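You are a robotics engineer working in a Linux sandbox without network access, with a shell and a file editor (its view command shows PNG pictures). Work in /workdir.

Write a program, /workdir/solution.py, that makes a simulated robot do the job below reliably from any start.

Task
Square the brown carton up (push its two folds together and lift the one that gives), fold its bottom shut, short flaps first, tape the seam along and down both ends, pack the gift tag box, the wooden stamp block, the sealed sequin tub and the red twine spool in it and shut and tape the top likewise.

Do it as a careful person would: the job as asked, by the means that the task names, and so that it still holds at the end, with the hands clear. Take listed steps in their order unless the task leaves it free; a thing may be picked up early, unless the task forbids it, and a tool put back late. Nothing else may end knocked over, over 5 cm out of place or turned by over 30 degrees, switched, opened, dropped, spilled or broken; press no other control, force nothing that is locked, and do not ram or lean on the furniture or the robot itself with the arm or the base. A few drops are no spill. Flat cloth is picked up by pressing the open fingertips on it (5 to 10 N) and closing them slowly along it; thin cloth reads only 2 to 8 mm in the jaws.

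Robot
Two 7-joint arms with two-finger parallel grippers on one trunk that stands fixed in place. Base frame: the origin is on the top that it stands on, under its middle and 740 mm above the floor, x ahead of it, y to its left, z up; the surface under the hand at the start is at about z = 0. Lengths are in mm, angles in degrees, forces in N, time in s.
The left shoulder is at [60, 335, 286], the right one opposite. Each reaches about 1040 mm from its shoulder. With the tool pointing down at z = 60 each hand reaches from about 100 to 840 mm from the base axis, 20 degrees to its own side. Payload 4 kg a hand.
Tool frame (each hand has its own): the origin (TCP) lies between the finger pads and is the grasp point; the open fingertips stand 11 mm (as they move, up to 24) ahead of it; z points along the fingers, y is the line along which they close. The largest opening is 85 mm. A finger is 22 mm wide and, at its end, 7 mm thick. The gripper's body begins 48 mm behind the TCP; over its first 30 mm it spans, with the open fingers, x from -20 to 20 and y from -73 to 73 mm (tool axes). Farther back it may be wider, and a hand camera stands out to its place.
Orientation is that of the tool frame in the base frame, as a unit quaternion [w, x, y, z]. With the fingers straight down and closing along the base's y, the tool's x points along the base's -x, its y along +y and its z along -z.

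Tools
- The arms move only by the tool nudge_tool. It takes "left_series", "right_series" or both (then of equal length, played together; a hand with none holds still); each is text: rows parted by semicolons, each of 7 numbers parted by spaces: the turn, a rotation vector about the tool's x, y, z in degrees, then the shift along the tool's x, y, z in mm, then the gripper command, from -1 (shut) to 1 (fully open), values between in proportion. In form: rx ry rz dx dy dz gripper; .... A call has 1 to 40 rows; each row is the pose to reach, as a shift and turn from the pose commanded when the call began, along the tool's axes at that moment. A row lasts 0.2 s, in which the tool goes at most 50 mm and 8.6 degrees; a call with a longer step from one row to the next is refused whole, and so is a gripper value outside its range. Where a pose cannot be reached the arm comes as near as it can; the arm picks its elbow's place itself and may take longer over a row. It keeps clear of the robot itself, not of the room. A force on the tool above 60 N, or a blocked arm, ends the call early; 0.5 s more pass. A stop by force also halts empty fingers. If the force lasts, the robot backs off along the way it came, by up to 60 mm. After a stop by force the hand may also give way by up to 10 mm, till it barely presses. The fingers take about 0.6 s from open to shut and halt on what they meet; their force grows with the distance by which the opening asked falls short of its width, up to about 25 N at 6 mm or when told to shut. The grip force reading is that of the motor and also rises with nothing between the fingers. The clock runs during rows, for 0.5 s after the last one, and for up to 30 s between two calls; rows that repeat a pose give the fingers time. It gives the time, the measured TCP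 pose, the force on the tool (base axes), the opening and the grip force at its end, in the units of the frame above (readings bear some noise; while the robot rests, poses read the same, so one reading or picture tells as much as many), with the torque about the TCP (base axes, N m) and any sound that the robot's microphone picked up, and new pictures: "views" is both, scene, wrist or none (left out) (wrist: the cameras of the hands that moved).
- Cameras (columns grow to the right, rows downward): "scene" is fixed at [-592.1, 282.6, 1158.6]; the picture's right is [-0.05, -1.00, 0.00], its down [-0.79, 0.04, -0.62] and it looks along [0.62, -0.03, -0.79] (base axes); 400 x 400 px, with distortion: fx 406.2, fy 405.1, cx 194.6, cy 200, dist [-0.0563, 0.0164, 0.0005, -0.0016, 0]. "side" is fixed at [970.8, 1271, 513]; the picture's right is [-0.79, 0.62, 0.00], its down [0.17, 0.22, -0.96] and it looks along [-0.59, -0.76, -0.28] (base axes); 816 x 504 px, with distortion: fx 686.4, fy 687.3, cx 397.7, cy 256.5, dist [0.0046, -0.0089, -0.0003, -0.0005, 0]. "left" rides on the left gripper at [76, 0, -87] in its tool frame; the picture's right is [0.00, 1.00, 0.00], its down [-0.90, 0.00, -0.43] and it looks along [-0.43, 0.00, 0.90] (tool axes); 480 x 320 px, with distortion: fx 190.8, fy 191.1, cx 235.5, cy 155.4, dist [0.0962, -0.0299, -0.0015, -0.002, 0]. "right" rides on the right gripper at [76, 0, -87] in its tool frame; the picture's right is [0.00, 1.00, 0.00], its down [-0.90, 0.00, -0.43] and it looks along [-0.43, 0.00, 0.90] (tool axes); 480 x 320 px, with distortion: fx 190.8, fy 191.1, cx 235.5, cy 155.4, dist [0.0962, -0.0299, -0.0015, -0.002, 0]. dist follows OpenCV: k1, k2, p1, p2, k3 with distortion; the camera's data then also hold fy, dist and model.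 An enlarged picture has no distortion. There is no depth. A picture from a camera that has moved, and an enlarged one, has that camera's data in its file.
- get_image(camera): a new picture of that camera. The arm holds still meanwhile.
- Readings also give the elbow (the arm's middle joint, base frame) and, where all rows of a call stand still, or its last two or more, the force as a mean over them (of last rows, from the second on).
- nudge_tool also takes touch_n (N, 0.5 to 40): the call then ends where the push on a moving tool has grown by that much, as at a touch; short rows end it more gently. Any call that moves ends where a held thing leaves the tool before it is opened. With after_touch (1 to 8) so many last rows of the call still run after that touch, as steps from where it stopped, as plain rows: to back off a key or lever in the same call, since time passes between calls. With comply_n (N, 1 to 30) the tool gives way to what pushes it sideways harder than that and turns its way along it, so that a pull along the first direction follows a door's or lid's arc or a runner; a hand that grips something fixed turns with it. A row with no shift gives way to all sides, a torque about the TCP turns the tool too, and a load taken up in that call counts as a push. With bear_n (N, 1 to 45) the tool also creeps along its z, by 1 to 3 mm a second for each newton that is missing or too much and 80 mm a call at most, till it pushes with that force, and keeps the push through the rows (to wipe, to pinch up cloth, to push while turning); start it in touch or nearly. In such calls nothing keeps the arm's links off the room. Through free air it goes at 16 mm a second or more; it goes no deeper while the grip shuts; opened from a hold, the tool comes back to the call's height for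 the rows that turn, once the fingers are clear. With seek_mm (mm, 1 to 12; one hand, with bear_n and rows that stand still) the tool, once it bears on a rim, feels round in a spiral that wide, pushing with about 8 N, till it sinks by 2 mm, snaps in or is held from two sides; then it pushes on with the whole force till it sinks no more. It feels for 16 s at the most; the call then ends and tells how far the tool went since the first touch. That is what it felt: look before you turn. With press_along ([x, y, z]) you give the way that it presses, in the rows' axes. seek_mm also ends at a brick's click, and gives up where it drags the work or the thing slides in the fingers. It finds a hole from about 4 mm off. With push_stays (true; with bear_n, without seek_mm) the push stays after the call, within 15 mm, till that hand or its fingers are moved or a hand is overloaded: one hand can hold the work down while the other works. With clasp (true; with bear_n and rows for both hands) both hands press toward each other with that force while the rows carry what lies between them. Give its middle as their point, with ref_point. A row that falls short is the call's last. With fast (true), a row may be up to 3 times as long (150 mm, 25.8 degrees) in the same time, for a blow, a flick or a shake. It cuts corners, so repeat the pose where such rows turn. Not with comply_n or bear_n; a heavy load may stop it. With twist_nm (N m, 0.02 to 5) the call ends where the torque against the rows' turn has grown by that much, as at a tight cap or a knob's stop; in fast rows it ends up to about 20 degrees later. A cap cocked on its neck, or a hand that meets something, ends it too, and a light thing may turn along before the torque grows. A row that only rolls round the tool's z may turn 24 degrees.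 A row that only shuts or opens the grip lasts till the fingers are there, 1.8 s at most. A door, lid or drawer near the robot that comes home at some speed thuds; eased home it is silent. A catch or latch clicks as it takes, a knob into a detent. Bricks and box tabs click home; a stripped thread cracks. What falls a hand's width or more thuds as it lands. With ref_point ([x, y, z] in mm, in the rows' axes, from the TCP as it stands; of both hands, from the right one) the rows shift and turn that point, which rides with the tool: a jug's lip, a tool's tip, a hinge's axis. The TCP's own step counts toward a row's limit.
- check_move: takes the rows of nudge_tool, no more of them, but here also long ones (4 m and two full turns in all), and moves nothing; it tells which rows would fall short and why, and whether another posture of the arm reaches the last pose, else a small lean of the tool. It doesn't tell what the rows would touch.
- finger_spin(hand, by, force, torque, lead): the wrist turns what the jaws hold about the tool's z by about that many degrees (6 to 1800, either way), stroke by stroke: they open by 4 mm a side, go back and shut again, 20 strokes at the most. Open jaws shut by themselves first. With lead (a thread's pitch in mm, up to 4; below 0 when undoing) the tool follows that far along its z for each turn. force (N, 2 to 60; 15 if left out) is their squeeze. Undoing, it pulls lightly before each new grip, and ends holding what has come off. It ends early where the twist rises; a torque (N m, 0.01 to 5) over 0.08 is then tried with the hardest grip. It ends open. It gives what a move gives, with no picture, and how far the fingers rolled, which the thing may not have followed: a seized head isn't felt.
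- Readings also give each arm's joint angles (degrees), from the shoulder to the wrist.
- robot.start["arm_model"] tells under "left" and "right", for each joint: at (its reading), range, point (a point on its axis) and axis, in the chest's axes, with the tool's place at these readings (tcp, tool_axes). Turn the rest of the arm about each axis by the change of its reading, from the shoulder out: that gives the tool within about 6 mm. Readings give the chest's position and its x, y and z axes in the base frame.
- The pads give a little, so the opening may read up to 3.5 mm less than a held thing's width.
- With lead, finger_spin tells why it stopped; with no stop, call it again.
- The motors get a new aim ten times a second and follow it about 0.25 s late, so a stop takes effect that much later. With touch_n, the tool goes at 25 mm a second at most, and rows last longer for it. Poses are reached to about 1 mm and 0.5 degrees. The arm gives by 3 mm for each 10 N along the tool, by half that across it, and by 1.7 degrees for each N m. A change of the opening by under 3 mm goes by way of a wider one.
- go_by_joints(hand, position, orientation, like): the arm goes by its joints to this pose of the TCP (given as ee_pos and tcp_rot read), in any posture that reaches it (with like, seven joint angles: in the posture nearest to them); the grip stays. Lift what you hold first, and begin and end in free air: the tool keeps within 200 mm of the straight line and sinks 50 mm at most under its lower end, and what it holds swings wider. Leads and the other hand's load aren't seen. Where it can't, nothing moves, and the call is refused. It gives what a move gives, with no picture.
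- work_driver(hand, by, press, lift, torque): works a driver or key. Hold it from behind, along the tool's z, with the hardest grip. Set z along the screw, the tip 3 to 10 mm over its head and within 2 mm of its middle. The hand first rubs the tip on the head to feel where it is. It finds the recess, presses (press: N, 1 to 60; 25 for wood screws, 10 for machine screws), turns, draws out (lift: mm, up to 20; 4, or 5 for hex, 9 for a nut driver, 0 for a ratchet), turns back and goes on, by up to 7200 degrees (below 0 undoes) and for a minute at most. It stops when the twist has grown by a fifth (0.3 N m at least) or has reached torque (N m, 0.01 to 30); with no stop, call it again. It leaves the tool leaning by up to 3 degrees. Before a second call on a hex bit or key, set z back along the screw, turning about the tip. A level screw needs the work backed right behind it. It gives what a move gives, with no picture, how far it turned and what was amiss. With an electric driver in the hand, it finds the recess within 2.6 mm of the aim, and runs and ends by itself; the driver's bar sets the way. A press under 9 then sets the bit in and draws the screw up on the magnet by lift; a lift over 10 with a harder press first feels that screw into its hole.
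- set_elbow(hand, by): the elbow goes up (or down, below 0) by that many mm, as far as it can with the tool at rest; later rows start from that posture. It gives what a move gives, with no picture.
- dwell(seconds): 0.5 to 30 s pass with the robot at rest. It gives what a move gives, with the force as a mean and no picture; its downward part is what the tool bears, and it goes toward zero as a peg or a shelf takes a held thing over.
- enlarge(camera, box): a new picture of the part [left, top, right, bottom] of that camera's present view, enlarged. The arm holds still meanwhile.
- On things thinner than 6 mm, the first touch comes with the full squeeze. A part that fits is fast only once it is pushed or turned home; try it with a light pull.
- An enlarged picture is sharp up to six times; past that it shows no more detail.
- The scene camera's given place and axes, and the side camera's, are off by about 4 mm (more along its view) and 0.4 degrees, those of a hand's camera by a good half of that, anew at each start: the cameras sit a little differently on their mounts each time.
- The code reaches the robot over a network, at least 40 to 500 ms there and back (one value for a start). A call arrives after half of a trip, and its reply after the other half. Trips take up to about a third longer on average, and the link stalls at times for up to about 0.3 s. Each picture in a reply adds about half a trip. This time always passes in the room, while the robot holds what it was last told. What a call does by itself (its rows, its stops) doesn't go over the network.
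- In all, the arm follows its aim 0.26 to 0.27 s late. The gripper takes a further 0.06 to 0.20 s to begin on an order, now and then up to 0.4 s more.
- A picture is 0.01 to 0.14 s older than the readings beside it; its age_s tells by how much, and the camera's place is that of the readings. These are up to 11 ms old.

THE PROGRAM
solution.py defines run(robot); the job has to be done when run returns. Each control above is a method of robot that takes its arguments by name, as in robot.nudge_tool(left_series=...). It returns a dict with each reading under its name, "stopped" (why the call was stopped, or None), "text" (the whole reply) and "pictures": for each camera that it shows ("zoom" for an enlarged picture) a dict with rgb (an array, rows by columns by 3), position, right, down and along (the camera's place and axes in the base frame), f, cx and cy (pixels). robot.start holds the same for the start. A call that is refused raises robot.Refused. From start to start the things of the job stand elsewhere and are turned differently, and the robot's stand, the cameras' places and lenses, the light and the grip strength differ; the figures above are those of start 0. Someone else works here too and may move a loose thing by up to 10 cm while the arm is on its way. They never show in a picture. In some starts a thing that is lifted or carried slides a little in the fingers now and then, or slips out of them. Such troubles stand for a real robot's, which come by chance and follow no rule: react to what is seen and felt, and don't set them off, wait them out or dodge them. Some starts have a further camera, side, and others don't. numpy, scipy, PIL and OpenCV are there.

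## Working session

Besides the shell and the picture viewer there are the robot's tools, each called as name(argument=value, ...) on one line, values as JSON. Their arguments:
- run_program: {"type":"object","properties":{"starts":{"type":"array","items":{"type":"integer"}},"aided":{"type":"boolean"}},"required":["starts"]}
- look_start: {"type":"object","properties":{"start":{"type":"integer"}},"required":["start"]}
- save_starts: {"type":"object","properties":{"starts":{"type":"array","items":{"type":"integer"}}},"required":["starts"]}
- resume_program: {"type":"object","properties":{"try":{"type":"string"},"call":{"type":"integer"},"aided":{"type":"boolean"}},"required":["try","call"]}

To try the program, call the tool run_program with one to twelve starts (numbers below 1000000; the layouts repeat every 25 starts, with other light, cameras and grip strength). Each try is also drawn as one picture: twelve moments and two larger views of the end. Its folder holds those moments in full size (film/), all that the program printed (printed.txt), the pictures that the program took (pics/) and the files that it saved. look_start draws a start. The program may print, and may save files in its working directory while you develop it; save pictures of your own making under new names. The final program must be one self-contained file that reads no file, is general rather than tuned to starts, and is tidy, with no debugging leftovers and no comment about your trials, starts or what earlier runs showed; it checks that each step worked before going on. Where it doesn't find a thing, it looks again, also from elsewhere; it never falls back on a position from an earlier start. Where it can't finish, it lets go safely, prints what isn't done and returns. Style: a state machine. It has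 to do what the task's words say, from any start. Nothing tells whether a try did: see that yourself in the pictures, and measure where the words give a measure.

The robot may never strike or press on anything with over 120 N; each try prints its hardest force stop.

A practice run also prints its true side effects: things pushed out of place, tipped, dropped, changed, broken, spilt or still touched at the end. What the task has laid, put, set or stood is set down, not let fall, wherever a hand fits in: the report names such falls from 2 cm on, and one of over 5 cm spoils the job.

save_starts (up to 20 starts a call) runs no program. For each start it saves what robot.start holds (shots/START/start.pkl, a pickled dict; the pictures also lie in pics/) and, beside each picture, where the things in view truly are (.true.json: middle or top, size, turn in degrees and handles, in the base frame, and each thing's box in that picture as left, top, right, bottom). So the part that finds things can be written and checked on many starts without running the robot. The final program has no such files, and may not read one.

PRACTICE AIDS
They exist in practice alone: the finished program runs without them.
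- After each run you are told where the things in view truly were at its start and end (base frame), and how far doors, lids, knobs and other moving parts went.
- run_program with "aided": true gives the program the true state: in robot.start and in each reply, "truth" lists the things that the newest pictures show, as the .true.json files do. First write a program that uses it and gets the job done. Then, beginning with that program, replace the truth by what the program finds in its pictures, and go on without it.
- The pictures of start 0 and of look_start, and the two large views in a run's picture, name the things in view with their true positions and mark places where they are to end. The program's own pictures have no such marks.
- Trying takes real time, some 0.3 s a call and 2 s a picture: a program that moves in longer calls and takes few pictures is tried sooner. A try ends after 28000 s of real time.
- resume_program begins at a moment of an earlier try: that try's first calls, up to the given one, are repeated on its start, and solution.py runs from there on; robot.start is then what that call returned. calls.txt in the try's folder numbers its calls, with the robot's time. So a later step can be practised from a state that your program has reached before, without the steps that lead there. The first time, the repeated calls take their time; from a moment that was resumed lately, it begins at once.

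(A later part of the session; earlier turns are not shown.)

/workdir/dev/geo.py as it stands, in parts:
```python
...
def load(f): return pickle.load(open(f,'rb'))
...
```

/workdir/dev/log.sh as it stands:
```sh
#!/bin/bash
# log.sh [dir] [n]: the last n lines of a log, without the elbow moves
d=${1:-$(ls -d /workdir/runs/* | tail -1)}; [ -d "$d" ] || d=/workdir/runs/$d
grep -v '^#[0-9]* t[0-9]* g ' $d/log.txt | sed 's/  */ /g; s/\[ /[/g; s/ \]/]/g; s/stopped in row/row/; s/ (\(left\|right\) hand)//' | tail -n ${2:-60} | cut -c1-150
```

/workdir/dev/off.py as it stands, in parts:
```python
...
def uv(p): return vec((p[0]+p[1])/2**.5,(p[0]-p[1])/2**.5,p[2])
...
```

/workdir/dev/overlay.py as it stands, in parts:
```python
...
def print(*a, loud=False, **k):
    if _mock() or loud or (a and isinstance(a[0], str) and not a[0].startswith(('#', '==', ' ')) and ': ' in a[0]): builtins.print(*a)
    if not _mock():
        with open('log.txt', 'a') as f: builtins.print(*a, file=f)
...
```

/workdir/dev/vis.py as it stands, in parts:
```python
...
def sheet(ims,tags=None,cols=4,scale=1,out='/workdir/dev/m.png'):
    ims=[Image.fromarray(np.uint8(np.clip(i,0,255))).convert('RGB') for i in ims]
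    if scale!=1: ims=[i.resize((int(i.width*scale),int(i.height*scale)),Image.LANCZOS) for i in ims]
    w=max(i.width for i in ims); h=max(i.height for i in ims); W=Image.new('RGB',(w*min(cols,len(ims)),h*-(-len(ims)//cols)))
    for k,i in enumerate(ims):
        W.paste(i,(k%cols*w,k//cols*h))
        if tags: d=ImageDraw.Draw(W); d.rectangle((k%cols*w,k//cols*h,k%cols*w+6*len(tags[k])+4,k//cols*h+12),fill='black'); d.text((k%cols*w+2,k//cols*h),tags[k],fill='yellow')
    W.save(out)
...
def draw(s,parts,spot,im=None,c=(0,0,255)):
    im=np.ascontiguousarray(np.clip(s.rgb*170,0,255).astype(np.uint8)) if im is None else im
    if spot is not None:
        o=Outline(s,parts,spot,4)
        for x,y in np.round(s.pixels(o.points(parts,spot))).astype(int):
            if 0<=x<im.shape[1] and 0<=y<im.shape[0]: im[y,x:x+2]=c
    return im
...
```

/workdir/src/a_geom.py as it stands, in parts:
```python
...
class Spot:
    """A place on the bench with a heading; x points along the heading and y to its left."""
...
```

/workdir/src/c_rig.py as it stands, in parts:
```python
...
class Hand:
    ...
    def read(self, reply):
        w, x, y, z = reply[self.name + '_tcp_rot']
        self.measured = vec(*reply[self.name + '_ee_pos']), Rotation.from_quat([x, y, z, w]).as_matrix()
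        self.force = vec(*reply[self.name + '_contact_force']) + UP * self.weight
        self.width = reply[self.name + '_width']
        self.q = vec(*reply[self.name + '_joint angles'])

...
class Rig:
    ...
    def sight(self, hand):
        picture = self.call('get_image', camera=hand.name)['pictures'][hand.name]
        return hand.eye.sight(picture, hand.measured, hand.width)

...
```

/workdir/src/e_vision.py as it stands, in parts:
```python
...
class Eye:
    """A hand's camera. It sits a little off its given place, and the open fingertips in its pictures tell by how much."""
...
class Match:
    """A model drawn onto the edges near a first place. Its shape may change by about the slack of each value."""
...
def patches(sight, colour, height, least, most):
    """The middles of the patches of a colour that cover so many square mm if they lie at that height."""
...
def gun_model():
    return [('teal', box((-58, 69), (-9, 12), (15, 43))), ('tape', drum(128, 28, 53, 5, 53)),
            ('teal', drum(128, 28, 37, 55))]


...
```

run_program(starts=[100,101,102,104,105,106,107,108,116,118,122,123], aided=true)

```text
start 100: the program ran to its end; ended at 193 s after 76 calls; force stops 0; side effects: none; picture: runs/066_start100/film.png
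truly, at the start (base frame, mm): brown carton middle [171.0, 193.0, 2.0], turned -127.0 degrees; gift tag box middle [254.0, 456.0, 20.0], turned 63.0 degrees; brown carton inside top [135.0, 219.0, 79.0], turned -127.0 degrees; wooden stamp block middle [378.0, 331.0, 16.0], turned 56.0 degrees; sealed sequin tub middle [421.0, 414.0, 29.0], turned 60.0 degrees; red twine spool middle [332.0, 421.0, 34.0], turned -120.0 degrees; carton leaflet middle [384.0, -11.0, 133.0], turned -144.0 degrees; order tray middle [332.0, 410.0, 5.0], turned 60.0 degrees; brown carton back top flap middle [151.0, 19.0, 11.0], turned to 0.0 degrees (shut 90.0, open 0.0)
truly, at the end (base frame, mm): brown carton middle [171.0, 193.0, 2.0], turned -127.0 degrees; gift tag box middle [254.0, 456.0, 20.0], turned 63.0 degrees; brown carton inside top [135.0, 219.0, 79.0], turned -127.0 degrees; wooden stamp block middle [378.0, 331.0, 16.0], turned 56.0 degrees; sealed sequin tub middle [421.0, 414.0, 29.0], turned 60.0 degrees; red twine spool middle [332.0, 421.0, 34.0], turned -120.0 degrees; teal tape gun middle [-105.0, -76.0, 29.0], turned -46.0 degrees
truly, parts that move: brown carton back top flap turns from 90 (shut) to 0 (open) degrees: 0 at the start, 0 to 0 on the way, 0 at the end; brown carton left top flap turns from 90 (shut) to 0 (open) degrees: 0 at the start, 0 to 0 on the way, 0 at the end; brown carton left wall turns from 90 (shut) to 0 (open) degrees: 2 at the start, 2 to 2 on the way, 2 at the end; brown carton front top flap turns from 90 (shut) to 0 (open) degrees: 0 at the start, 0 to 0 on the way, 0 at the end; brown carton back wall turns from 90 (shut) to 0 (open) degrees: 178 at the start, 178 to 178 on the way, 178 at the end; brown carton left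 bottom flap turns from 90 (shut) to 0 (open) degrees: 0 at the start, 0 to 0 on the way, 0 at the end; brown carton front bottom flap turns from 90 (shut) to 0 (open) degrees: 0 at the start, 0 to 0 on the way, 0 at the end; brown carton back bottom flap turns from 90 (shut) to 0 (open) degrees: 0 at the start, 0 to 0 on the way, 0 at the end
seek_gun: cannot find the tape gun
seek_gun: a pose is out of reach
== over at call 76, t 193 recover

start 101: the program ran to its end; ended at 56 s after 13 calls; force stops 0; side effects: none; picture: runs/066_start101/film.png
truly, at the start (base frame, mm): brown carton middle [158.0, 198.0, 2.0], turned -152.0 degrees; gift tag box middle [536.0, 421.0, 20.0], turned -93.0 degrees; brown carton inside top [137.0, 237.0, 79.0], turned -152.0 degrees; wooden stamp block middle [372.0, 485.0, 16.0], turned -100.0 degrees; sealed sequin tub middle [367.0, 392.0, 29.0], turned -96.0 degrees; red twine spool middle [450.0, 421.0, 34.0], turned 84.0 degrees; order tray middle [446.0, 431.0, 5.0], turned -96.0 degrees; carton leaflet middle [313.0, -52.0, 133.0], turned -124.0 degrees; brown carton left bottom flap middle [150.0, 289.0, 8.0], turned to 0.0 degrees (shut 90.0, open 0.0); brown carton left wall middle [189.0, 214.0, 8.0], turned to 2.0 degrees (shut 90.0, open 0.0)
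truly, at the end (base frame, mm): brown carton middle [158.0, 198.0, 2.0], turned -152.0 degrees; gift tag box middle [536.0, 421.0, 20.0], turned -93.0 degrees; brown carton inside top [137.0, 237.0, 79.0], turned -152.0 degrees; wooden stamp block middle [372.0, 485.0, 16.0], turned -100.0 degrees; sealed sequin tub middle [367.0, 392.0, 29.0], turned -96.0 degrees; red twine spool middle [450.0, 421.0, 34.0], turned 84.0 degrees; carton leaflet middle [313.0, -52.0, 133.0], turned -124.0 degrees; brown carton right bottom flap middle [-45.0, 187.0, 4.0], turned to -0.0 degrees (shut 90.0, open 0.0); brown carton back wall middle [25.0, 128.0, 11.0], turned to 178.0 degrees (shut 90.0, open 0.0); brown carton back bottom flap middle [-16.0, 207.0, 11.0], turned to 0.0 degrees (shut 90.0, open 0.0); brown carton back top flap middle [66.0, 49.0, 11.0], turned to 0.0 degrees (shut 90.0, open 0.0); teal tape gun middle [-109.0, -74.0, 29.0], turned -45.0 degrees; brown carton front bottom flap middle [117.0, 276.0, 2.0], turned to 0.0 degrees (shut 90.0, open 0.0); brown carton left wall middle [189.0, 214.0, 8.0], turned to 2.0 degrees (shut 90.0, open 0.0); brown carton left bottom flap middle [150.0, 289.0, 8.0], turned to 0.0 degrees (shut 90.0, open 0.0); brown carton front top flap middle [199.0, 119.0, 2.0], turned to 0.0 degrees (shut 90.0, open 0.0)
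truly, parts that move: brown carton left bottom flap turns from 90 (shut) to 0 (open) degrees: 0 at the start, 0 to 0 on the way, 0 at the end; brown carton left wall turns from 90 (shut) to 0 (open) degrees: 2 at the start, 2 to 2 on the way, 2 at the end; brown carton left top flap turns from 90 (shut) to 0 (open) degrees: 0 at the start, 0 to 0 on the way, 0 at the end; brown carton front top flap turns from 90 (shut) to 0 (open) degrees: 0 at the start, 0 to 0 on the way, 0 at the end; brown carton front bottom flap turns from 90 (shut) to 0 (open) degrees: 0 at the start, 0 to 0 on the way, 0 at the end; brown carton back top flap turns from 90 (shut) to 0 (open) degrees: 0 at the start, 0 to 0 on the way, 0 at the end; brown carton back wall turns from 90 (shut) to 0 (open) degrees: 178 at the start, 178 to 178 on the way, 178 at the end; brown carton back bottom flap turns from 90 (shut) to 0 (open) degrees: 0 at the start, 0 to 0 on the way, 0 at the end
== over at call 13, t 54 clear_tray

start 102: the program ran to its end; ended at 60 s after 14 calls; force stops 0; side effects: none; picture: runs/066_start102/film.png
truly, at the start (base frame, mm): brown carton middle [161.0, 190.0, 2.0], turned -144.0 degrees; gift tag box middle [467.0, 375.0, 20.0], turned -161.0 degrees; brown carton inside top [135.0, 226.0, 79.0], turned -144.0 degrees; wooden stamp block middle [465.0, 550.0, 16.0], turned -168.0 degrees; sealed sequin tub middle [377.0, 521.0, 29.0], turned -164.0 degrees; red twine spool middle [435.0, 454.0, 34.0], turned 16.0 degrees; carton leaflet middle [357.0, -53.0, 133.0], turned -116.0 degrees; order tray middle [443.0, 461.0, 5.0], turned -164.0 degrees
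truly, at the end (base frame, mm): brown carton middle [161.0, 190.0, 2.0], turned -144.0 degrees; gift tag box middle [467.0, 375.0, 20.0], turned -161.0 degrees; brown carton inside top [135.0, 226.0, 79.0], turned -144.0 degrees; wooden stamp block middle [465.0, 550.0, 16.0], turned -168.0 degrees; sealed sequin tub middle [377.0, 521.0, 29.0], turned -164.0 degrees; red twine spool middle [435.0, 454.0, 34.0], turned 16.0 degrees; carton leaflet middle [357.0, -53.0, 133.0], turned -116.0 degrees; brown carton back bottom flap middle [-13.0, 174.0, 11.0], turned to 0.0 degrees (shut 90.0, open 0.0); brown carton back wall middle [40.0, 102.0, 11.0], turned to 178.0 degrees (shut 90.0, open 0.0); brown carton back top flap middle [92.0, 30.0, 11.0], turned to 0.0 degrees (shut 90.0, open 0.0); brown carton front bottom flap middle [109.0, 262.0, 2.0], turned to 0.0 degrees (shut 90.0, open 0.0); teal tape gun middle [-150.0, -106.0, 29.0], turned -66.0 degrees; brown carton left bottom flap middle [140.0, 280.0, 8.0], turned to 0.0 degrees (shut 90.0, open 0.0); brown carton left wall middle [189.0, 211.0, 8.0], turned to 2.0 degrees (shut 90.0, open 0.0); brown carton front top flap middle [213.0, 118.0, 2.0], turned to 0.0 degrees (shut 90.0, open 0.0); brown carton left top flap middle [239.0, 142.0, 8.0], turned to 0.0 degrees (shut 90.0, open 0.0)
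truly, parts that move: brown carton left top flap turns from 90 (shut) to 0 (open) degrees: 0 at the start, 0 to 0 on the way, 0 at the end; brown carton left wall turns from 90 (shut) to 0 (open) degrees: 2 at the start, 2 to 2 on the way, 2 at the end; brown carton front top flap turns from 90 (shut) to 0 (open) degrees: 0 at the start, 0 to 0 on the way, 0 at the end; brown carton left bottom flap turns from 90 (shut) to 0 (open) degrees: 0 at the start, 0 to 0 on the way, 0 at the end; brown carton back wall turns from 90 (shut) to 0 (open) degrees: 178 at the start, 178 to 178 on the way, 178 at the end; brown carton front bottom flap turns from 90 (shut) to 0 (open) degrees: 0 at the start, 0 to 0 on the way, 0 at the end; brown carton back top flap turns from 90 (shut) to 0 (open) degrees: 0 at the start, 0 to 0 on the way, 0 at the end; brown carton back bottom flap turns from 90 (shut) to 0 (open) degrees: 0 at the start, 0 to 0 on the way, 0 at the end
== over at call 14, t 57 clear_tray

start 104: the program ran to its end; ended at 56 s after 24 calls; force stops 0; side effects: none; picture: runs/066_start104/film.png
truly, at the start (base frame, mm): brown carton middle [118.0, 186.0, 2.0], turned -123.0 degrees; gift tag box middle [426.0, 335.0, 20.0], turned -138.0 degrees; brown carton inside top [80.0, 210.0, 79.0], turned -123.0 degrees; wooden stamp block middle [354.0, 496.0, 16.0], turned -145.0 degrees; sealed sequin tub middle [285.0, 433.0, 29.0], turned -141.0 degrees; red twine spool middle [365.0, 395.0, 34.0], turned 39.0 degrees; carton leaflet middle [277.0, -33.0, 133.0], turned -124.0 degrees; order tray middle [370.0, 405.0, 5.0], turned -141.0 degrees; brown carton back top flap middle [110.0, 12.0, 11.0], turned to 0.0 degrees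 (shut 90.0, open 0.0)
truly, at the end (base frame, mm): brown carton middle [118.0, 186.0, 2.0], turned -123.0 degrees; gift tag box middle [426.0, 335.0, 20.0], turned -138.0 degrees; brown carton inside top [80.0, 210.0, 79.0], turned -123.0 degrees; wooden stamp block middle [354.0, 496.0, 16.0], turned -145.0 degrees; sealed sequin tub middle [285.0, 433.0, 29.0], turned -141.0 degrees; red twine spool middle [365.0, 395.0, 34.0], turned 39.0 degrees; carton leaflet middle [277.0, -33.0, 133.0], turned -124.0 degrees; brown carton back top flap middle [110.0, 12.0, 11.0], turned to 0.0 degrees (shut 90.0, open 0.0); brown carton front top flap middle [192.0, 138.0, 2.0], turned to 0.0 degrees (shut 90.0, open 0.0); brown carton left top flap middle [208.0, 169.0, 8.0], turned to 0.0 degrees (shut 90.0, open 0.0); brown carton back wall middle [36.0, 61.0, 11.0], turned to 178.0 degrees (shut 90.0, open 0.0); brown carton left wall middle [137.0, 216.0, 8.0], turned to 2.0 degrees (shut 90.0, open 0.0)
truly, parts that move: brown carton back top flap turns from 90 (shut) to 0 (open) degrees: 0 at the start, 0 to 0 on the way, 0 at the end; brown carton left top flap turns from 90 (shut) to 0 (open) degrees: 0 at the start, 0 to 0 on the way, 0 at the end; brown carton front top flap turns from 90 (shut) to 0 (open) degrees: 0 at the start, 0 to 0 on the way, 0 at the end; brown carton left wall turns from 90 (shut) to 0 (open) degrees: 2 at the start, 2 to 2 on the way, 2 at the end; brown carton left bottom flap turns from 90 (shut) to 0 (open) degrees: 0 at the start, 0 to 0 on the way, 0 at the end; brown carton front bottom flap turns from 90 (shut) to 0 (open) degrees: 0 at the start, 0 to 0 on the way, 0 at the end; brown carton back wall turns from 90 (shut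) to 0 (open) degrees: 178 at the start, 178 to 178 on the way, 178 at the end
shift_leaflet: no hand can take hold of the leaflet
shift_leaflet: no hand can take hold of the leaflet
== over at call 24, t 52 recover

start 105: the program ran to its end; ended at 67 s after 23 calls; force stops 0; side effects: none; picture: runs/066_start105/film.png
truly, at the start (base frame, mm): brown carton middle [88.0, 186.0, 2.0], turned -140.0 degrees; gift tag box middle [466.0, 504.0, 20.0], turned -71.0 degrees; brown carton inside top [59.0, 220.0, 79.0], turned -140.0 degrees; wooden stamp block middle [291.0, 501.0, 16.0], turned -78.0 degrees; sealed sequin tub middle [321.0, 413.0, 29.0], turned -74.0 degrees; red twine spool middle [387.0, 471.0, 34.0], turned 106.0 degrees; order tray middle [380.0, 480.0, 5.0], turned -74.0 degrees; carton leaflet middle [293.0, -11.0, 133.0], turned -128.0 degrees
truly, at the end (base frame, mm): brown carton middle [88.0, 186.0, 2.0], turned -140.0 degrees; gift tag box middle [466.0, 504.0, 20.0], turned -71.0 degrees; brown carton inside top [59.0, 220.0, 79.0], turned -140.0 degrees; wooden stamp block middle [291.0, 501.0, 16.0], turned -78.0 degrees; sealed sequin tub middle [321.0, 413.0, 29.0], turned -74.0 degrees; red twine spool middle [387.0, 471.0, 34.0], turned 106.0 degrees; carton leaflet middle [293.0, -11.0, 133.0], turned -128.0 degrees; brown carton left top flap middle [170.0, 144.0, 8.0], turned to 0.0 degrees (shut 90.0, open 0.0); brown carton front top flap middle [145.0, 119.0, 2.0], turned to 0.0 degrees (shut 90.0, open 0.0); brown carton left wall middle [115.0, 209.0, 8.0], turned to 2.0 degrees (shut 90.0, open 0.0); brown carton back top flap middle [31.0, 22.0, 11.0], turned to 0.0 degrees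 (shut 90.0, open 0.0); brown carton left bottom flap middle [60.0, 274.0, 8.0], turned to 0.0 degrees (shut 90.0, open 0.0); brown carton back wall middle [-26.0, 89.0, 11.0], turned to 178.0 degrees (shut 90.0, open 0.0); brown carton front bottom flap middle [30.0, 254.0, 2.0], turned to 0.0 degrees (shut 90.0, open 0.0)
truly, parts that move: brown carton left wall turns from 90 (shut) to 0 (open) degrees: 2 at the start, 2 to 2 on the way, 2 at the end; brown carton left top flap turns from 90 (shut) to 0 (open) degrees: 0 at the start, 0 to 0 on the way, 0 at the end; brown carton left bottom flap turns from 90 (shut) to 0 (open) degrees: 0 at the start, 0 to 0 on the way, 0 at the end; brown carton back wall turns from 90 (shut) to 0 (open) degrees: 178 at the start, 178 to 178 on the way, 178 at the end; brown carton front top flap turns from 90 (shut) to 0 (open) degrees: 0 at the start, 0 to 0 on the way, 0 at the end; brown carton front bottom flap turns from 90 (shut) to 0 (open) degrees: 0 at the start, 0 to 0 on the way, 0 at the end; brown carton back top flap turns from 90 (shut) to 0 (open) degrees: 0 at the start, 0 to 0 on the way, 0 at the end; brown carton back bottom flap turns from 90 (shut) to 0 (open) degrees: 0 at the start, 0 to 0 on the way, 0 at the end
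shift_leaflet: no hand can take hold of the leaflet
shift_leaflet: no hand can take hold of the leaflet
== over at call 23, t 64 recover

start 106: the program ran to its end; ended at 57 s after 20 calls; force stops 0; side effects: none; picture: runs/066_start106/film.png
truly, at the start (base frame, mm): gift tag box middle [340.0, 172.0, 20.0], turned -140.0 degrees; brown carton inside top [121.0, -122.0, 79.0], turned -100.0 degrees; wooden stamp block middle [274.0, 335.0, 16.0], turned -147.0 degrees; sealed sequin tub middle [203.0, 275.0, 29.0], turned -143.0 degrees; red twine spool middle [281.0, 234.0, 34.0], turned 37.0 degrees; carton leaflet middle [461.0, -212.0, 133.0], turned -97.0 degrees; brown carton left top flap middle [255.0, -111.0, 8.0], turned to 0.0 degrees (shut 90.0, open 0.0); brown carton front top flap middle [252.0, -146.0, 2.0], turned to 0.0 degrees (shut 90.0, open 0.0); order tray middle [286.0, 244.0, 5.0], turned -143.0 degrees; brown carton back top flap middle [226.0, -293.0, 11.0], turned to 0.0 degrees (shut 90.0, open 0.0); brown carton left wall middle [171.0, -96.0, 8.0], turned to 2.0 degrees (shut 90.0, open 0.0); brown carton right top flap middle [215.0, -327.0, 4.0], turned to -0.0 degrees (shut 90.0, open 0.0); brown carton back wall middle [138.0, -278.0, 11.0], turned to 178.0 degrees (shut 90.0, open 0.0); brown carton right wall middle [132.0, -312.0, 4.0], turned to 2.0 degrees (shut 90.0, open 0.0)
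truly, at the end (base frame, mm): gift tag box middle [340.0, 172.0, 20.0], turned -140.0 degrees; brown carton inside top [121.0, -122.0, 79.0], turned -100.0 degrees; wooden stamp block middle [274.0, 335.0, 16.0], turned -147.0 degrees; sealed sequin tub middle [203.0, 275.0, 29.0], turned -143.0 degrees; red twine spool middle [281.0, 234.0, 34.0], turned 37.0 degrees; teal tape gun middle [177.0, -548.0, 29.0], turned -8.0 degrees; carton leaflet middle [461.0, -212.0, 133.0], turned -97.0 degrees; brown carton right wall middle [132.0, -312.0, 4.0], turned to 2.0 degrees (shut 90.0, open 0.0); brown carton left top flap middle [255.0, -111.0, 8.0], turned to 0.0 degrees (shut 90.0, open 0.0); brown carton right bottom flap middle [48.0, -297.0, 4.0], turned to -0.0 degrees (shut 90.0, open 0.0); brown carton front top flap middle [252.0, -146.0, 2.0], turned to 0.0 degrees (shut 90.0, open 0.0); brown carton right top flap middle [215.0, -327.0, 4.0], turned to -0.0 degrees (shut 90.0, open 0.0); brown carton back wall middle [138.0, -278.0, 11.0], turned to 178.0 degrees (shut 90.0, open 0.0); brown carton left wall middle [171.0, -96.0, 8.0], turned to 2.0 degrees (shut 90.0, open 0.0); brown carton back top flap middle [226.0, -293.0, 11.0], turned to 0.0 degrees (shut 90.0, open 0.0); brown carton back bottom flap middle [51.0, -262.0, 11.0], turned to 0.0 degrees (shut 90.0, open 0.0)
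truly, parts that move: brown carton left top flap turns from 90 (shut) to 0 (open) degrees: 0 at the start, 0 to 0 on the way, 0 at the end; brown carton front top flap turns from 90 (shut) to 0 (open) degrees: 0 at the start, 0 to 0 on the way, 0 at the end; brown carton back top flap turns from 90 (shut) to 0 (open) degrees: 0 at the start, 0 to 0 on the way, 0 at the end; brown carton left wall turns from 90 (shut) to 0 (open) degrees: 2 at the start, 2 to 2 on the way, 2 at the end; brown carton right top flap turns from 90 (shut) to 0 (open) degrees: -0 at the start, -0 to -0 on the way, -0 at the end; brown carton back wall turns from 90 (shut) to 0 (open) degrees: 178 at the start, 178 to 178 on the way, 178 at the end; brown carton right wall turns from 90 (shut) to 0 (open) degrees: 2 at the start, 2 to 2 on the way, 2 at the end; brown carton left bottom flap turns from 90 (shut) to 0 (open) degrees: 0 at the start, 0 to 0 on the way, 0 at the end
== over at call 20, t 55 clear_tray

start 107: the program ran to its end; ended at 54 s after 17 calls; force stops 0; side effects: none; picture: runs/066_start107/film.png
truly, at the start (base frame, mm): brown carton middle [78.0, 163.0, 2.0], turned -135.0 degrees; gift tag box middle [242.0, 450.0, 20.0], turned 120.0 degrees; brown carton inside top [46.0, 194.0, 79.0], turned -135.0 degrees; wooden stamp block middle [413.0, 488.0, 16.0], turned 113.0 degrees; sealed sequin tub middle [366.0, 569.0, 29.0], turned 117.0 degrees; red twine spool middle [313.0, 498.0, 34.0], turned -63.0 degrees; carton leaflet middle [290.0, -49.0, 133.0], turned -135.0 degrees; order tray middle [322.0, 491.0, 5.0], turned 117.0 degrees
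truly, at the end (base frame, mm): brown carton middle [78.0, 163.0, 2.0], turned -135.0 degrees; gift tag box middle [242.0, 450.0, 20.0], turned 120.0 degrees; brown carton inside top [46.0, 194.0, 79.0], turned -135.0 degrees; wooden stamp block middle [413.0, 488.0, 16.0], turned 113.0 degrees; sealed sequin tub middle [366.0, 569.0, 29.0], turned 117.0 degrees; red twine spool middle [313.0, 498.0, 34.0], turned -63.0 degrees; teal tape gun middle [-170.0, -113.0, 29.0], turned -45.0 degrees; brown carton left top flap middle [163.0, 127.0, 8.0], turned to 0.0 degrees (shut 90.0, open 0.0); brown carton left wall middle [103.0, 187.0, 8.0], turned to 2.0 degrees (shut 90.0, open 0.0); carton leaflet middle [290.0, -49.0, 133.0], turned -135.0 degrees; brown carton front top flap middle [141.0, 100.0, 2.0], turned to 0.0 degrees (shut 90.0, open 0.0); brown carton right bottom flap middle [-113.0, 92.0, 4.0], turned to -0.0 degrees (shut 90.0, open 0.0); brown carton right wall middle [-53.0, 32.0, 4.0], turned to 2.0 degrees (shut 90.0, open 0.0); brown carton left bottom flap middle [43.0, 248.0, 8.0], turned to 0.0 degrees (shut 90.0, open 0.0); brown carton back bottom flap middle [-91.0, 119.0, 11.0], turned to 0.0 degrees (shut 90.0, open 0.0); brown carton back wall middle [-28.0, 57.0, 11.0], turned to 178.0 degrees (shut 90.0, open 0.0)
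truly, parts that move: brown carton left top flap turns from 90 (shut) to 0 (open) degrees: 0 at the start, 0 to 0 on the way, 0 at the end; brown carton front top flap turns from 90 (shut) to 0 (open) degrees: 0 at the start, 0 to 0 on the way, 0 at the end; brown carton left wall turns from 90 (shut) to 0 (open) degrees: 2 at the start, 2 to 2 on the way, 2 at the end; brown carton left bottom flap turns from 90 (shut) to 0 (open) degrees: 0 at the start, 0 to 0 on the way, 0 at the end; brown carton back top flap turns from 90 (shut) to 0 (open) degrees: 0 at the start, 0 to 0 on the way, 0 at the end; brown carton back wall turns from 90 (shut) to 0 (open) degrees: 178 at the start, 178 to 178 on the way, 178 at the end; brown carton front bottom flap turns from 90 (shut) to 0 (open) degrees: 0 at the start, 0 to 0 on the way, 0 at the end; brown carton back bottom flap turns from 90 (shut) to 0 (open) degrees: 0 at the start, 0 to 0 on the way, 0 at the end
== over at call 17, t 53 clear_tray

start 108: the program ran to its end; ended at 55 s after 13 calls; force stops 0; side effects: none; picture: runs/066_start108/film.png
truly, at the start (base frame, mm): brown carton middle [111.0, 192.0, 2.0], turned -133.0 degrees; gift tag box middle [288.0, 459.0, 20.0], turned 130.0 degrees; brown carton inside top [79.0, 223.0, 79.0], turned -133.0 degrees; wooden stamp block middle [451.0, 526.0, 16.0], turned 123.0 degrees; sealed sequin tub middle [391.0, 597.0, 29.0], turned 127.0 degrees; red twine spool middle [350.0, 518.0, 34.0], turned -53.0 degrees; order tray middle [360.0, 513.0, 5.0], turned 127.0 degrees; carton leaflet middle [321.0, 36.0, 133.0], turned -137.0 degrees
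truly, at the end (base frame, mm): brown carton middle [111.0, 192.0, 2.0], turned -133.0 degrees; gift tag box middle [288.0, 459.0, 20.0], turned 130.0 degrees; brown carton inside top [79.0, 223.0, 79.0], turned -133.0 degrees; wooden stamp block middle [451.0, 526.0, 16.0], turned 123.0 degrees; sealed sequin tub middle [391.0, 597.0, 29.0], turned 127.0 degrees; red twine spool middle [350.0, 518.0, 34.0], turned -53.0 degrees; brown carton back bottom flap middle [-56.0, 143.0, 11.0], turned to 0.0 degrees (shut 90.0, open 0.0); brown carton back wall middle [9.0, 82.0, 11.0], turned to 178.0 degrees (shut 90.0, open 0.0); brown carton back top flap middle [75.0, 22.0, 11.0], turned to 0.0 degrees (shut 90.0, open 0.0); brown carton front bottom flap middle [46.0, 253.0, 2.0], turned to 0.0 degrees (shut 90.0, open 0.0); carton leaflet middle [321.0, 36.0, 133.0], turned -137.0 degrees; brown carton left bottom flap middle [73.0, 276.0, 8.0], turned to 0.0 degrees (shut 90.0, open 0.0); brown carton left wall middle [135.0, 218.0, 8.0], turned to 2.0 degrees (shut 90.0, open 0.0); teal tape gun middle [-168.0, -82.0, 29.0], turned -49.0 degrees; brown carton front top flap middle [176.0, 132.0, 2.0], turned to 0.0 degrees (shut 90.0, open 0.0); brown carton left top flap middle [197.0, 160.0, 8.0], turned to 0.0 degrees (shut 90.0, open 0.0)
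truly, parts that move: brown carton left top flap turns from 90 (shut) to 0 (open) degrees: 0 at the start, 0 to 0 on the way, 0 at the end; brown carton left wall turns from 90 (shut) to 0 (open) degrees: 2 at the start, 2 to 2 on the way, 2 at the end; brown carton front top flap turns from 90 (shut) to 0 (open) degrees: 0 at the start, 0 to 0 on the way, 0 at the end; brown carton left bottom flap turns from 90 (shut) to 0 (open) degrees: 0 at the start, 0 to 0 on the way, 0 at the end; brown carton back top flap turns from 90 (shut) to 0 (open) degrees: 0 at the start, 0 to 0 on the way, 0 at the end; brown carton front bottom flap turns from 90 (shut) to 0 (open) degrees: 0 at the start, 0 to 0 on the way, 0 at the end; brown carton back wall turns from 90 (shut) to 0 (open) degrees: 178 at the start, 178 to 178 on the way, 178 at the end; brown carton back bottom flap turns from 90 (shut) to 0 (open) degrees: 0 at the start, 0 to 0 on the way, 0 at the end
== over at call 13, t 53 clear_tray

start 116: the program ran to its end; ended at 79 s after 31 calls; force stops 0; side effects: none; picture: runs/066_start116/film.png
truly, at the start (base frame, mm): brown carton middle [101.0, 151.0, 2.0], turned -147.0 degrees; gift tag box middle [472.0, 479.0, 20.0], turned -65.0 degrees; brown carton inside top [76.0, 189.0, 79.0], turned -147.0 degrees; wooden stamp block middle [297.0, 459.0, 16.0], turned -72.0 degrees; sealed sequin tub middle [336.0, 374.0, 29.0], turned -68.0 degrees; red twine spool middle [397.0, 439.0, 34.0], turned 112.0 degrees; carton leaflet middle [293.0, -38.0, 133.0], turned -122.0 degrees; order tray middle [388.0, 446.0, 5.0], turned -68.0 degrees
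truly, at the end (base frame, mm): brown carton middle [101.0, 151.0, 2.0], turned -147.0 degrees; gift tag box middle [472.0, 479.0, 20.0], turned -65.0 degrees; brown carton inside top [76.0, 189.0, 79.0], turned -147.0 degrees; wooden stamp block middle [297.0, 459.0, 16.0], turned -72.0 degrees; sealed sequin tub middle [336.0, 374.0, 29.0], turned -68.0 degrees; red twine spool middle [397.0, 439.0, 34.0], turned 112.0 degrees; carton leaflet middle [296.0, -40.0, 133.0], turned -131.0 degrees; brown carton back bottom flap middle [-74.0, 145.0, 11.0], turned to 0.0 degrees (shut 90.0, open 0.0); brown carton right bottom flap middle [-101.0, 123.0, 4.0], turned to -0.0 degrees (shut 90.0, open 0.0); brown carton back wall middle [-26.0, 70.0, 11.0], turned to 178.0 degrees (shut 90.0, open 0.0); brown carton back top flap middle [22.0, -5.0, 11.0], turned to 0.0 degrees (shut 90.0, open 0.0); brown carton front bottom flap middle [53.0, 226.0, 2.0], turned to 0.0 degrees (shut 90.0, open 0.0); brown carton left bottom flap middle [84.0, 242.0, 8.0], turned to 0.0 degrees (shut 90.0, open 0.0); brown carton left wall middle [130.0, 170.0, 8.0], turned to 2.0 degrees (shut 90.0, open 0.0); brown carton front top flap middle [148.0, 76.0, 2.0], turned to 0.0 degrees (shut 90.0, open 0.0); teal tape gun middle [-151.0, -108.0, 29.0], turned -37.0 degrees
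truly, parts that move: brown carton left wall turns from 90 (shut) to 0 (open) degrees: 2 at the start, 2 to 2 on the way, 2 at the end; brown carton left top flap turns from 90 (shut) to 0 (open) degrees: 0 at the start, 0 to 0 on the way, 0 at the end; brown carton front top flap turns from 90 (shut) to 0 (open) degrees: 0 at the start, 0 to 0 on the way, 0 at the end; brown carton left bottom flap turns from 90 (shut) to 0 (open) degrees: 0 at the start, 0 to 0 on the way, 0 at the end; brown carton front bottom flap turns from 90 (shut) to 0 (open) degrees: 0 at the start, 0 to 0 on the way, 0 at the end; brown carton back top flap turns from 90 (shut) to 0 (open) degrees: 0 at the start, 0 to 0 on the way, 0 at the end; brown carton back wall turns from 90 (shut) to 0 (open) degrees: 178 at the start, 178 to 178 on the way, 178 at the end; brown carton back bottom flap turns from 90 (shut) to 0 (open) degrees: 0 at the start, 0 to 0 on the way, 0 at the end
== over at call 31, t 77 clear_tray

start 118: the program ran to its end; ended at 65 s after 32 calls; force stops 0; side effects: none; picture: runs/066_start118/film.png
truly, at the start (base frame, mm): gift tag box middle [350.0, 473.0, 20.0], turned 152.0 degrees; brown carton inside top [102.0, 197.0, 79.0], turned -160.0 degrees; wooden stamp block middle [476.0, 596.0, 16.0], turned 145.0 degrees; sealed sequin tub middle [393.0, 639.0, 29.0], turned 149.0 degrees; red twine spool middle [385.0, 551.0, 34.0], turned -31.0 degrees; carton leaflet middle [332.0, -55.0, 133.0], turned -137.0 degrees; order tray middle [396.0, 550.0, 5.0], turned 149.0 degrees
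truly, at the end (base frame, mm): brown carton middle [117.0, 155.0, 2.0], turned -160.0 degrees; gift tag box middle [350.0, 473.0, 20.0], turned 152.0 degrees; brown carton inside top [102.0, 197.0, 79.0], turned -160.0 degrees; wooden stamp block middle [476.0, 596.0, 16.0], turned 145.0 degrees; sealed sequin tub middle [393.0, 639.0, 29.0], turned 149.0 degrees; red twine spool middle [385.0, 551.0, 34.0], turned -31.0 degrees; teal tape gun middle [-124.0, -90.0, 29.0], turned -40.0 degrees; brown carton back top flap middle [8.0, 19.0, 11.0], turned to 0.0 degrees (shut 90.0, open 0.0); brown carton left wall middle [150.0, 167.0, 8.0], turned to 2.0 degrees (shut 90.0, open 0.0); brown carton left top flap middle [180.0, 87.0, 8.0], turned to 0.0 degrees (shut 90.0, open 0.0); brown carton left bottom flap middle [121.0, 247.0, 8.0], turned to 0.0 degrees (shut 90.0, open 0.0); brown carton back wall middle [-23.0, 103.0, 11.0], turned to 178.0 degrees (shut 90.0, open 0.0); brown carton front top flap middle [148.0, 71.0, 2.0], turned to 0.0 degrees (shut 90.0, open 0.0); brown carton front bottom flap middle [87.0, 238.0, 2.0], turned to 0.0 degrees (shut 90.0, open 0.0); carton leaflet middle [332.0, -55.0, 133.0], turned -137.0 degrees
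truly, parts that move: brown carton left wall turns from 90 (shut) to 0 (open) degrees: 2 at the start, 2 to 2 on the way, 2 at the end; brown carton left top flap turns from 90 (shut) to 0 (open) degrees: 0 at the start, 0 to 0 on the way, 0 at the end; brown carton left bottom flap turns from 90 (shut) to 0 (open) degrees: 0 at the start, 0 to 0 on the way, 0 at the end; brown carton front top flap turns from 90 (shut) to 0 (open) degrees: 0 at the start, 0 to 0 on the way, 0 at the end; brown carton front bottom flap turns from 90 (shut) to 0 (open) degrees: 0 at the start, 0 to 0 on the way, 0 at the end; brown carton back wall turns from 90 (shut) to 0 (open) degrees: 178 at the start, 178 to 178 on the way, 178 at the end; brown carton back top flap turns from 90 (shut) to 0 (open) degrees: 0 at the start, 0 to 0 on the way, 0 at the end; brown carton back bottom flap turns from 90 (shut) to 0 (open) degrees: 0 at the start, 0 to 0 on the way, 0 at the end
== over at call 32, t 57 clear_tray

start 122: the program ran to its end; ended at 95 s after 43 calls; force stops 0; side effects: none; picture: runs/066_start122/film.png
truly, at the start (base frame, mm): brown carton middle [69.0, 178.0, 2.0], turned -135.0 degrees; gift tag box middle [413.0, 431.0, 20.0], turned -124.0 degrees; brown carton inside top [37.0, 209.0, 79.0], turned -135.0 degrees; wooden stamp block middle [304.0, 569.0, 16.0], turned -131.0 degrees; sealed sequin tub middle [252.0, 491.0, 29.0], turned -127.0 degrees; red twine spool middle [339.0, 474.0, 34.0], turned 53.0 degrees; carton leaflet middle [309.0, -20.0, 133.0], turned -117.0 degrees; order tray middle [341.0, 485.0, 5.0], turned -127.0 degrees
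truly, at the end (base frame, mm): brown carton middle [69.0, 178.0, 2.0], turned -135.0 degrees; gift tag box middle [413.0, 431.0, 20.0], turned -124.0 degrees; brown carton inside top [37.0, 209.0, 79.0], turned -135.0 degrees; wooden stamp block middle [304.0, 569.0, 16.0], turned -131.0 degrees; sealed sequin tub middle [252.0, 491.0, 29.0], turned -127.0 degrees; red twine spool middle [339.0, 474.0, 34.0], turned 53.0 degrees; carton leaflet middle [319.0, -30.0, 133.0], turned -128.0 degrees; teal tape gun middle [-178.0, -69.0, 29.0], turned -41.0 degrees; brown carton left top flap middle [154.0, 143.0, 8.0], turned to 0.0 degrees (shut 90.0, open 0.0); brown carton front top flap middle [132.0, 115.0, 2.0], turned to 0.0 degrees (shut 90.0, open 0.0); brown carton left wall middle [94.0, 203.0, 8.0], turned to 2.0 degrees (shut 90.0, open 0.0); brown carton right bottom flap middle [-121.0, 105.0, 4.0], turned to -0.0 degrees (shut 90.0, open 0.0); brown carton back top flap middle [27.0, 8.0, 11.0], turned to 0.0 degrees (shut 90.0, open 0.0); brown carton right wall middle [-61.0, 45.0, 4.0], turned to 2.0 degrees (shut 90.0, open 0.0); brown carton back bottom flap middle [-100.0, 133.0, 11.0], turned to 0.0 degrees (shut 90.0, open 0.0); brown carton back wall middle [-36.0, 71.0, 11.0], turned to 178.0 degrees (shut 90.0, open 0.0)
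truly, parts that move: brown carton left wall turns from 90 (shut) to 0 (open) degrees: 2 at the start, 2 to 2 on the way, 2 at the end; brown carton left top flap turns from 90 (shut) to 0 (open) degrees: 0 at the start, 0 to 0 on the way, 0 at the end; brown carton front top flap turns from 90 (shut) to 0 (open) degrees: 0 at the start, 0 to 0 on the way, 0 at the end; brown carton left bottom flap turns from 90 (shut) to 0 (open) degrees: 0 at the start, 0 to 0 on the way, 0 at the end; brown carton front bottom flap turns from 90 (shut) to 0 (open) degrees: 0 at the start, 0 to 0 on the way, 0 at the end; brown carton back wall turns from 90 (shut) to 0 (open) degrees: 178 at the start, 178 to 178 on the way, 178 at the end; brown carton back top flap turns from 90 (shut) to 0 (open) degrees: 0 at the start, 0 to 0 on the way, 0 at the end; brown carton back bottom flap turns from 90 (shut) to 0 (open) degrees: 0 at the start, 0 to 0 on the way, 0 at the end
== over at call 43, t 93 clear_tray

start 123: the program ran to its end; ended at 56 s after 20 calls; force stops 0; side effects: none; picture: runs/066_start123/film.png
truly, at the start (base frame, mm): brown carton middle [151.0, -161.0, 2.0], turned -84.0 degrees; gift tag box middle [289.0, 165.0, 20.0], turned 177.0 degrees; brown carton inside top [106.0, -165.0, 79.0], turned -84.0 degrees; wooden stamp block middle [352.0, 329.0, 16.0], turned 170.0 degrees; sealed sequin tub middle [259.0, 334.0, 29.0], turned 174.0 degrees; red twine spool middle [288.0, 251.0, 34.0], turned -6.0 degrees; carton leaflet middle [408.0, -210.0, 133.0], turned -78.0 degrees; order tray middle [299.0, 255.0, 5.0], turned 174.0 degrees; brown carton front top flap middle [239.0, -152.0, 2.0], turned to 0.0 degrees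 (shut 90.0, open 0.0); brown carton left top flap middle [232.0, -118.0, 8.0], turned to 0.0 degrees (shut 90.0, open 0.0); brown carton back top flap middle [254.0, -301.0, 11.0], turned to 0.0 degrees (shut 90.0, open 0.0); brown carton left wall middle [147.0, -126.0, 8.0], turned to 2.0 degrees (shut 90.0, open 0.0)
truly, at the end (base frame, mm): brown carton middle [151.0, -161.0, 2.0], turned -84.0 degrees; gift tag box middle [289.0, 165.0, 20.0], turned 177.0 degrees; brown carton inside top [106.0, -165.0, 79.0], turned -84.0 degrees; wooden stamp block middle [352.0, 329.0, 16.0], turned 170.0 degrees; sealed sequin tub middle [259.0, 334.0, 29.0], turned 174.0 degrees; red twine spool middle [288.0, 251.0, 34.0], turned -6.0 degrees; teal tape gun middle [122.0, -553.0, 29.0], turned -5.0 degrees; carton leaflet middle [408.0, -210.0, 133.0], turned -78.0 degrees; brown carton left top flap middle [232.0, -118.0, 8.0], turned to 0.0 degrees (shut 90.0, open 0.0); brown carton left wall middle [147.0, -126.0, 8.0], turned to 2.0 degrees (shut 90.0, open 0.0); brown carton front top flap middle [239.0, -152.0, 2.0], turned to 0.0 degrees (shut 90.0, open 0.0); brown carton back bottom flap middle [77.0, -319.0, 11.0], turned to 0.0 degrees (shut 90.0, open 0.0); brown carton back wall middle [166.0, -310.0, 11.0], turned to 178.0 degrees (shut 90.0, open 0.0); brown carton left bottom flap middle [63.0, -135.0, 8.0], turned to 0.0 degrees (shut 90.0, open 0.0); brown carton back top flap middle [254.0, -301.0, 11.0], turned to 0.0 degrees (shut 90.0, open 0.0); brown carton front bottom flap middle [62.0, -170.0, 2.0], turned to 0.0 degrees (shut 90.0, open 0.0)
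truly, parts that move: brown carton front top flap turns from 90 (shut) to 0 (open) degrees: 0 at the start, 0 to 0 on the way, 0 at the end; brown carton left top flap turns from 90 (shut) to 0 (open) degrees: 0 at the start, 0 to 0 on the way, 0 at the end; brown carton back top flap turns from 90 (shut) to 0 (open) degrees: 0 at the start, 0 to 0 on the way, 0 at the end; brown carton left wall turns from 90 (shut) to 0 (open) degrees: 2 at the start, 2 to 2 on the way, 2 at the end; brown carton left bottom flap turns from 90 (shut) to 0 (open) degrees: 0 at the start, 0 to 0 on the way, 0 at the end; brown carton front bottom flap turns from 90 (shut) to 0 (open) degrees: 0 at the start, 0 to 0 on the way, 0 at the end; brown carton back wall turns from 90 (shut) to 0 (open) degrees: 178 at the start, 178 to 178 on the way, 178 at the end; brown carton back bottom flap turns from 90 (shut) to 0 (open) degrees: 0 at the start, 0 to 0 on the way, 0 at the end
== over at call 20, t 55 clear_tray
```

```bash
cd /workdir; for d in runs/066_*; do echo "$d $(grep -E 'seen|board' $d/log.txt | sed 's/  */ /g; s/seen //; s/share //; s/\[ /[/g; s/ \]/]/g' | tr '\n' ';' | cut -c1-330) pics: $(ls $d | grep '^w' | sed 's/w[0-9]*_//; s/.pkl//' | uniq -c | tr -s ' \n' ' ') $(grep -o 'cpu [0-9]*' $d/log.txt | tail -1)"; done;  tail -n +33 /tmp/dryall.txt | grep -v '^$'
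```

```text
runs/066_start100  bench [862. -260.6] yaw 44.7 0.46 n 54 ; leaflet [263.6 278.2] yaw 35.5 0.87 n 248 err [-0.4 1. -0.5]; pics:  2 survey 8 seek_gun 1 recover 2 seek_gun  cpu 68
runs/066_start101  bench [856.5 -257.6] yaw 45.2 0.44 n 52 ; tape gun [-152. -117.] yaw -45.2 0.76 n 50 err [1. -4.3 -0.2]; pics:  2 survey 1 seek_gun  cpu 31
runs/066_start102  bench [863.6 -265.] yaw 45.5 0.45 n 53 ; tape gun [-157.4 -122.9] yaw -66.5 0.74 n 70 err [-0.4 5.4 -0.5]; pics:  2 survey 1 seek_gun  cpu 33
runs/066_start104  bench [860.9 -261.1] yaw 45.0 0.43 n 51 ; leaflet [172.9 217.7] yaw 55.9 0.87 n 245 err [0.6 1.4 -0.1]; pics:  2 survey 1 recover  cpu 11
runs/066_start105  bench [805.3 -314.2] yaw 44.9 0.55 n 52 ; leaflet [200.1 214.4] yaw 52.1 0.88 n 248 err [0.7 0.5 0.1]; pics:  4 survey 1 recover  cpu 16
runs/066_start106  bench [285.6 -371.7] yaw 89.9 0.51 n 51 ; tape gun [-330.4 450.3] yaw -7.9 0.92 n 96 err [2.8 0.3 0.1]; pics:  2 survey 1 seek_gun  cpu 9
runs/066_start107  bench [810. -264.7] yaw 45.4 0.44 n 54 ; tape gun [-218.6 -132.3] yaw -44.8 0.94 n 102 err [1.3 -1.5 0.2]; pics:  2 survey 1 seek_gun  cpu 15
runs/066_start108  bench [860.9 -260.4] yaw 45.1 0.48 n 55 ; tape gun [-187.1 -153.9] yaw -50.0 0.81 n 82 err [1.6 -0.3 -1.]; pics:  2 survey 1 seek_gun  cpu 30
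runs/066_start116  bench [861.9 -262.6] yaw 44.8 0.45 n 52 ;board 2.8 [0.2 0.5 0.7];board 3.3 [0. -0.3 3.4]; leaflet [182. 233.4] yaw 48.4 0.90 n 256 err [1.3 4.1 -0.6]; tape gun [-209.7 -121.9] yaw -39.2 0.76 n 71 err [-1.3 2.7 -2.2]; pics:  2 survey 1 shift_leaflet 1 seek_gun  cpu 12
runs/066_start118  bench [851.9 -258.5] yaw 45.0 0.51 n 55 ; tape gun [-177.2 -113.5] yaw -40.2 0.77 n 89 err [2.4 -0.6 -0.2]; pics:  2 survey 1 seek_gun  cpu 20
runs/066_start122  bench [810.9 -311.7] yaw 45.2 0.41 n 47 ;board 2.7 [0. -0.1 0.1];board 3.2 [-0.8 1. 3.1]; leaflet [205.9 245.3] yaw 52.0 0.88 n 248 err [1.8 1.3 0.]; tape gun [-200.6 -165.3] yaw -40.4 0.82 n 89 err [4.2 -3. 0.6]; pics:  2 survey 1 shift_leaflet 1 seek_gun  cpu 14
runs/066_start123  bench [284.5 -370.6] yaw 90.4 0.52 n 48 ; tape gun [-379. 419.5] yaw -4.7 0.90 n 104 err [1.8 -1.5 0.3]; pics:  2 survey 1 seek_gun  cpu 10
16 cpu 62 ['tilt 0', 'tilt 0', '== over at call 358, t 812 finish']
17 cpu 69 ['tilt 0', 'tilt 0', '== over at call 366, t 847 finish']
18 cpu 67 ['tilt 0', 'tilt 0', '== over at call 348, t 808 finish']
19 cpu 61 ['tilt 0', 'tilt 0', '== over at call 373, t 847 finish']
20 cpu 60 ['tilt 0', 'tilt 0', '== over at call 364, t 843 finish']
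21 cpu 70 ['tilt 0', 'tilt 0', '== over at call 365, t 851 finish']
23 cpu 64 ['tilt 0', 'tilt 0', 'short by 20 mm and 0 degrees left[ 220.  -29.  137.  119.   29.   42. -162.]', 'make_way: a pose is out of reach', 'short by 20 mm and 0 degrees left[ 208.  -25.  135.  117.   27.   50. -150.]', 'make_way: a pose is out of reach
   pick left room -2 t 2 calls 1 -2 leaflet ball 23 step 3/4 [-174  -72   92   75   87   94   87]
24 cpu 63 ['tilt 0', 'tilt 0', '== over at call 353, t 825 finish']
```

```bash
cd /workdir; cat >> dev/vis.py <<'E'
def wviews(pat,kind='*'):
    out=[]
    for f in sorted(glob.glob('/workdir/runs/%s/w*_%s.pkl'%(pat,kind))):
        v=pickle.load(open(f,'rb')); v['file']=f; v['tag']=f.split('/')[-2].replace('_start','s')+':'+f.split('/')[-1][1:4]
        def dec(x): return Spot(x[1],x[2]) if isinstance(x,tuple) and x and isinstance(x[0],str) and x[0]=='spot' else {k:dec(y) for k,y in x.items()} if isinstance(x,dict) else x
        v['args']=dec(v['args']); e=Eye(); e.slips=list(v['slips']); v['s']=e.sight(v['view'],v['pose'],v['width']); out.append(v)
    return out
def true_gun(v): t=v['all']['teal tape gun']; return Spot(t['handles'][0],t['yaw'])
E
cat > /tmp/b.py <<'E'
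exec(open('/workdir/dev/vis.py').read())
V=wviews('066_start100','seek_gun'); g=true_gun(V[0]) if 'teal tape gun' in V[0]['all'] else true_gun(V[-1])
ims=[]
for v in V[:6]:
    m=Match(v['s'],gun_model,g); print(v['tag'],v['hand'],uv(v['pose'][0]),m.share,m.count,m.doubt,[uv(p) for p in patches(v['s'],'teal',50,1200,7000)]); ims.append(draw(v['s'],gun_model(),m.spot))
sheet(ims,[v['tag'] for v in V[:6]],3)
E
python3 /tmp/b.py; dev/log.sh 066_start100 30 | grep -v '^#.* n '; grep -n -B4 'out of reach' runs/066_start100/log.txt | cut -c1-250
```

```text
066s100:012 left [  48.4 -140.9  292.7] 0.5784313725490197 59 [1.3 1.5 1.1] [array([-122.5, -123.6,   50. ]), array([-123.3,   25.3,   50. ])]
066s100:016 right [-217.5  326.8  337.7] 0.0 0 [40. 40. 20.] []
066s100:019 left [221.3 -78.6 359.3] 0.4344262295081967 53 [1.1 1.1 0.9] [array([-130.3, -126.6,   50. ]), array([-133.5,    5.9,   50. ])]
066s100:027 right [195.  -69.7 357.6] 0.11320754716981132 6 [15.7 23.1 12.1] []
066s100:034 left [611.2 -96.8 358.8] 0.0 0 [40. 40. 20.] [array([ 523.1, -152.7,   50. ])]
066s100:043 right [417.3  20.4 293. ] 0.0 0 [40. 40. 20.] [array([ 479.6, -119.9,   50. ])]
seek_gun: cannot find the tape gun
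== recover at call 49, t 134 cpu 59
 truth: carton [257, -16, 2] yaw -127 tilt 0
 seen leaflet [263.6 278.2] yaw 35.5 share 0.87 n 248 err [-0.4 1. -0.5]
== review at call 52, t 138 cpu 61
== seek_gun at call 52, t 138 cpu 61
seek_gun: a pose is out of reach
== recover at call 75, t 193 cpu 68
 truth: carton [257, -16, 2] yaw -127 tilt 0
== over at call 76, t 193 recover
67-#71 t182 n r [-327.   431.5  361.6] F [-0.2  0.8  0.3] w85 [-130  -27   10  126  -33   81   81]  
68-#72 t184 g r [-326.6  431.7  360.9] F [-0.1 -0.2 -0.6] w85 [-149  -26    0  126  -36   88   91]  
69-#73 t187 n l [-21.  -16.8 373. ] F [ 0.4 -0.4 -0.2] w85 [120 -16  20 114  -7  54 -88]  
70-#74 t189 g l [-20.4 -17.2 374.4] F [0.1 0.6 0.6] w85 [ 89 -15  -2 113 -18  57 -76]  
71:#75 t193 n l [-110.6  130.2  398.6] F [ 0.4  0.7 -0.4] w85 [ 89  19   1  69 -12  83  52]  left hand out of reach, approached as far as the arm can: row 18 (row 18: the arm would meet the other arm; short by 8.0 mm and 7.0 degrees)
72:seek_gun: a pose is out of reach
```

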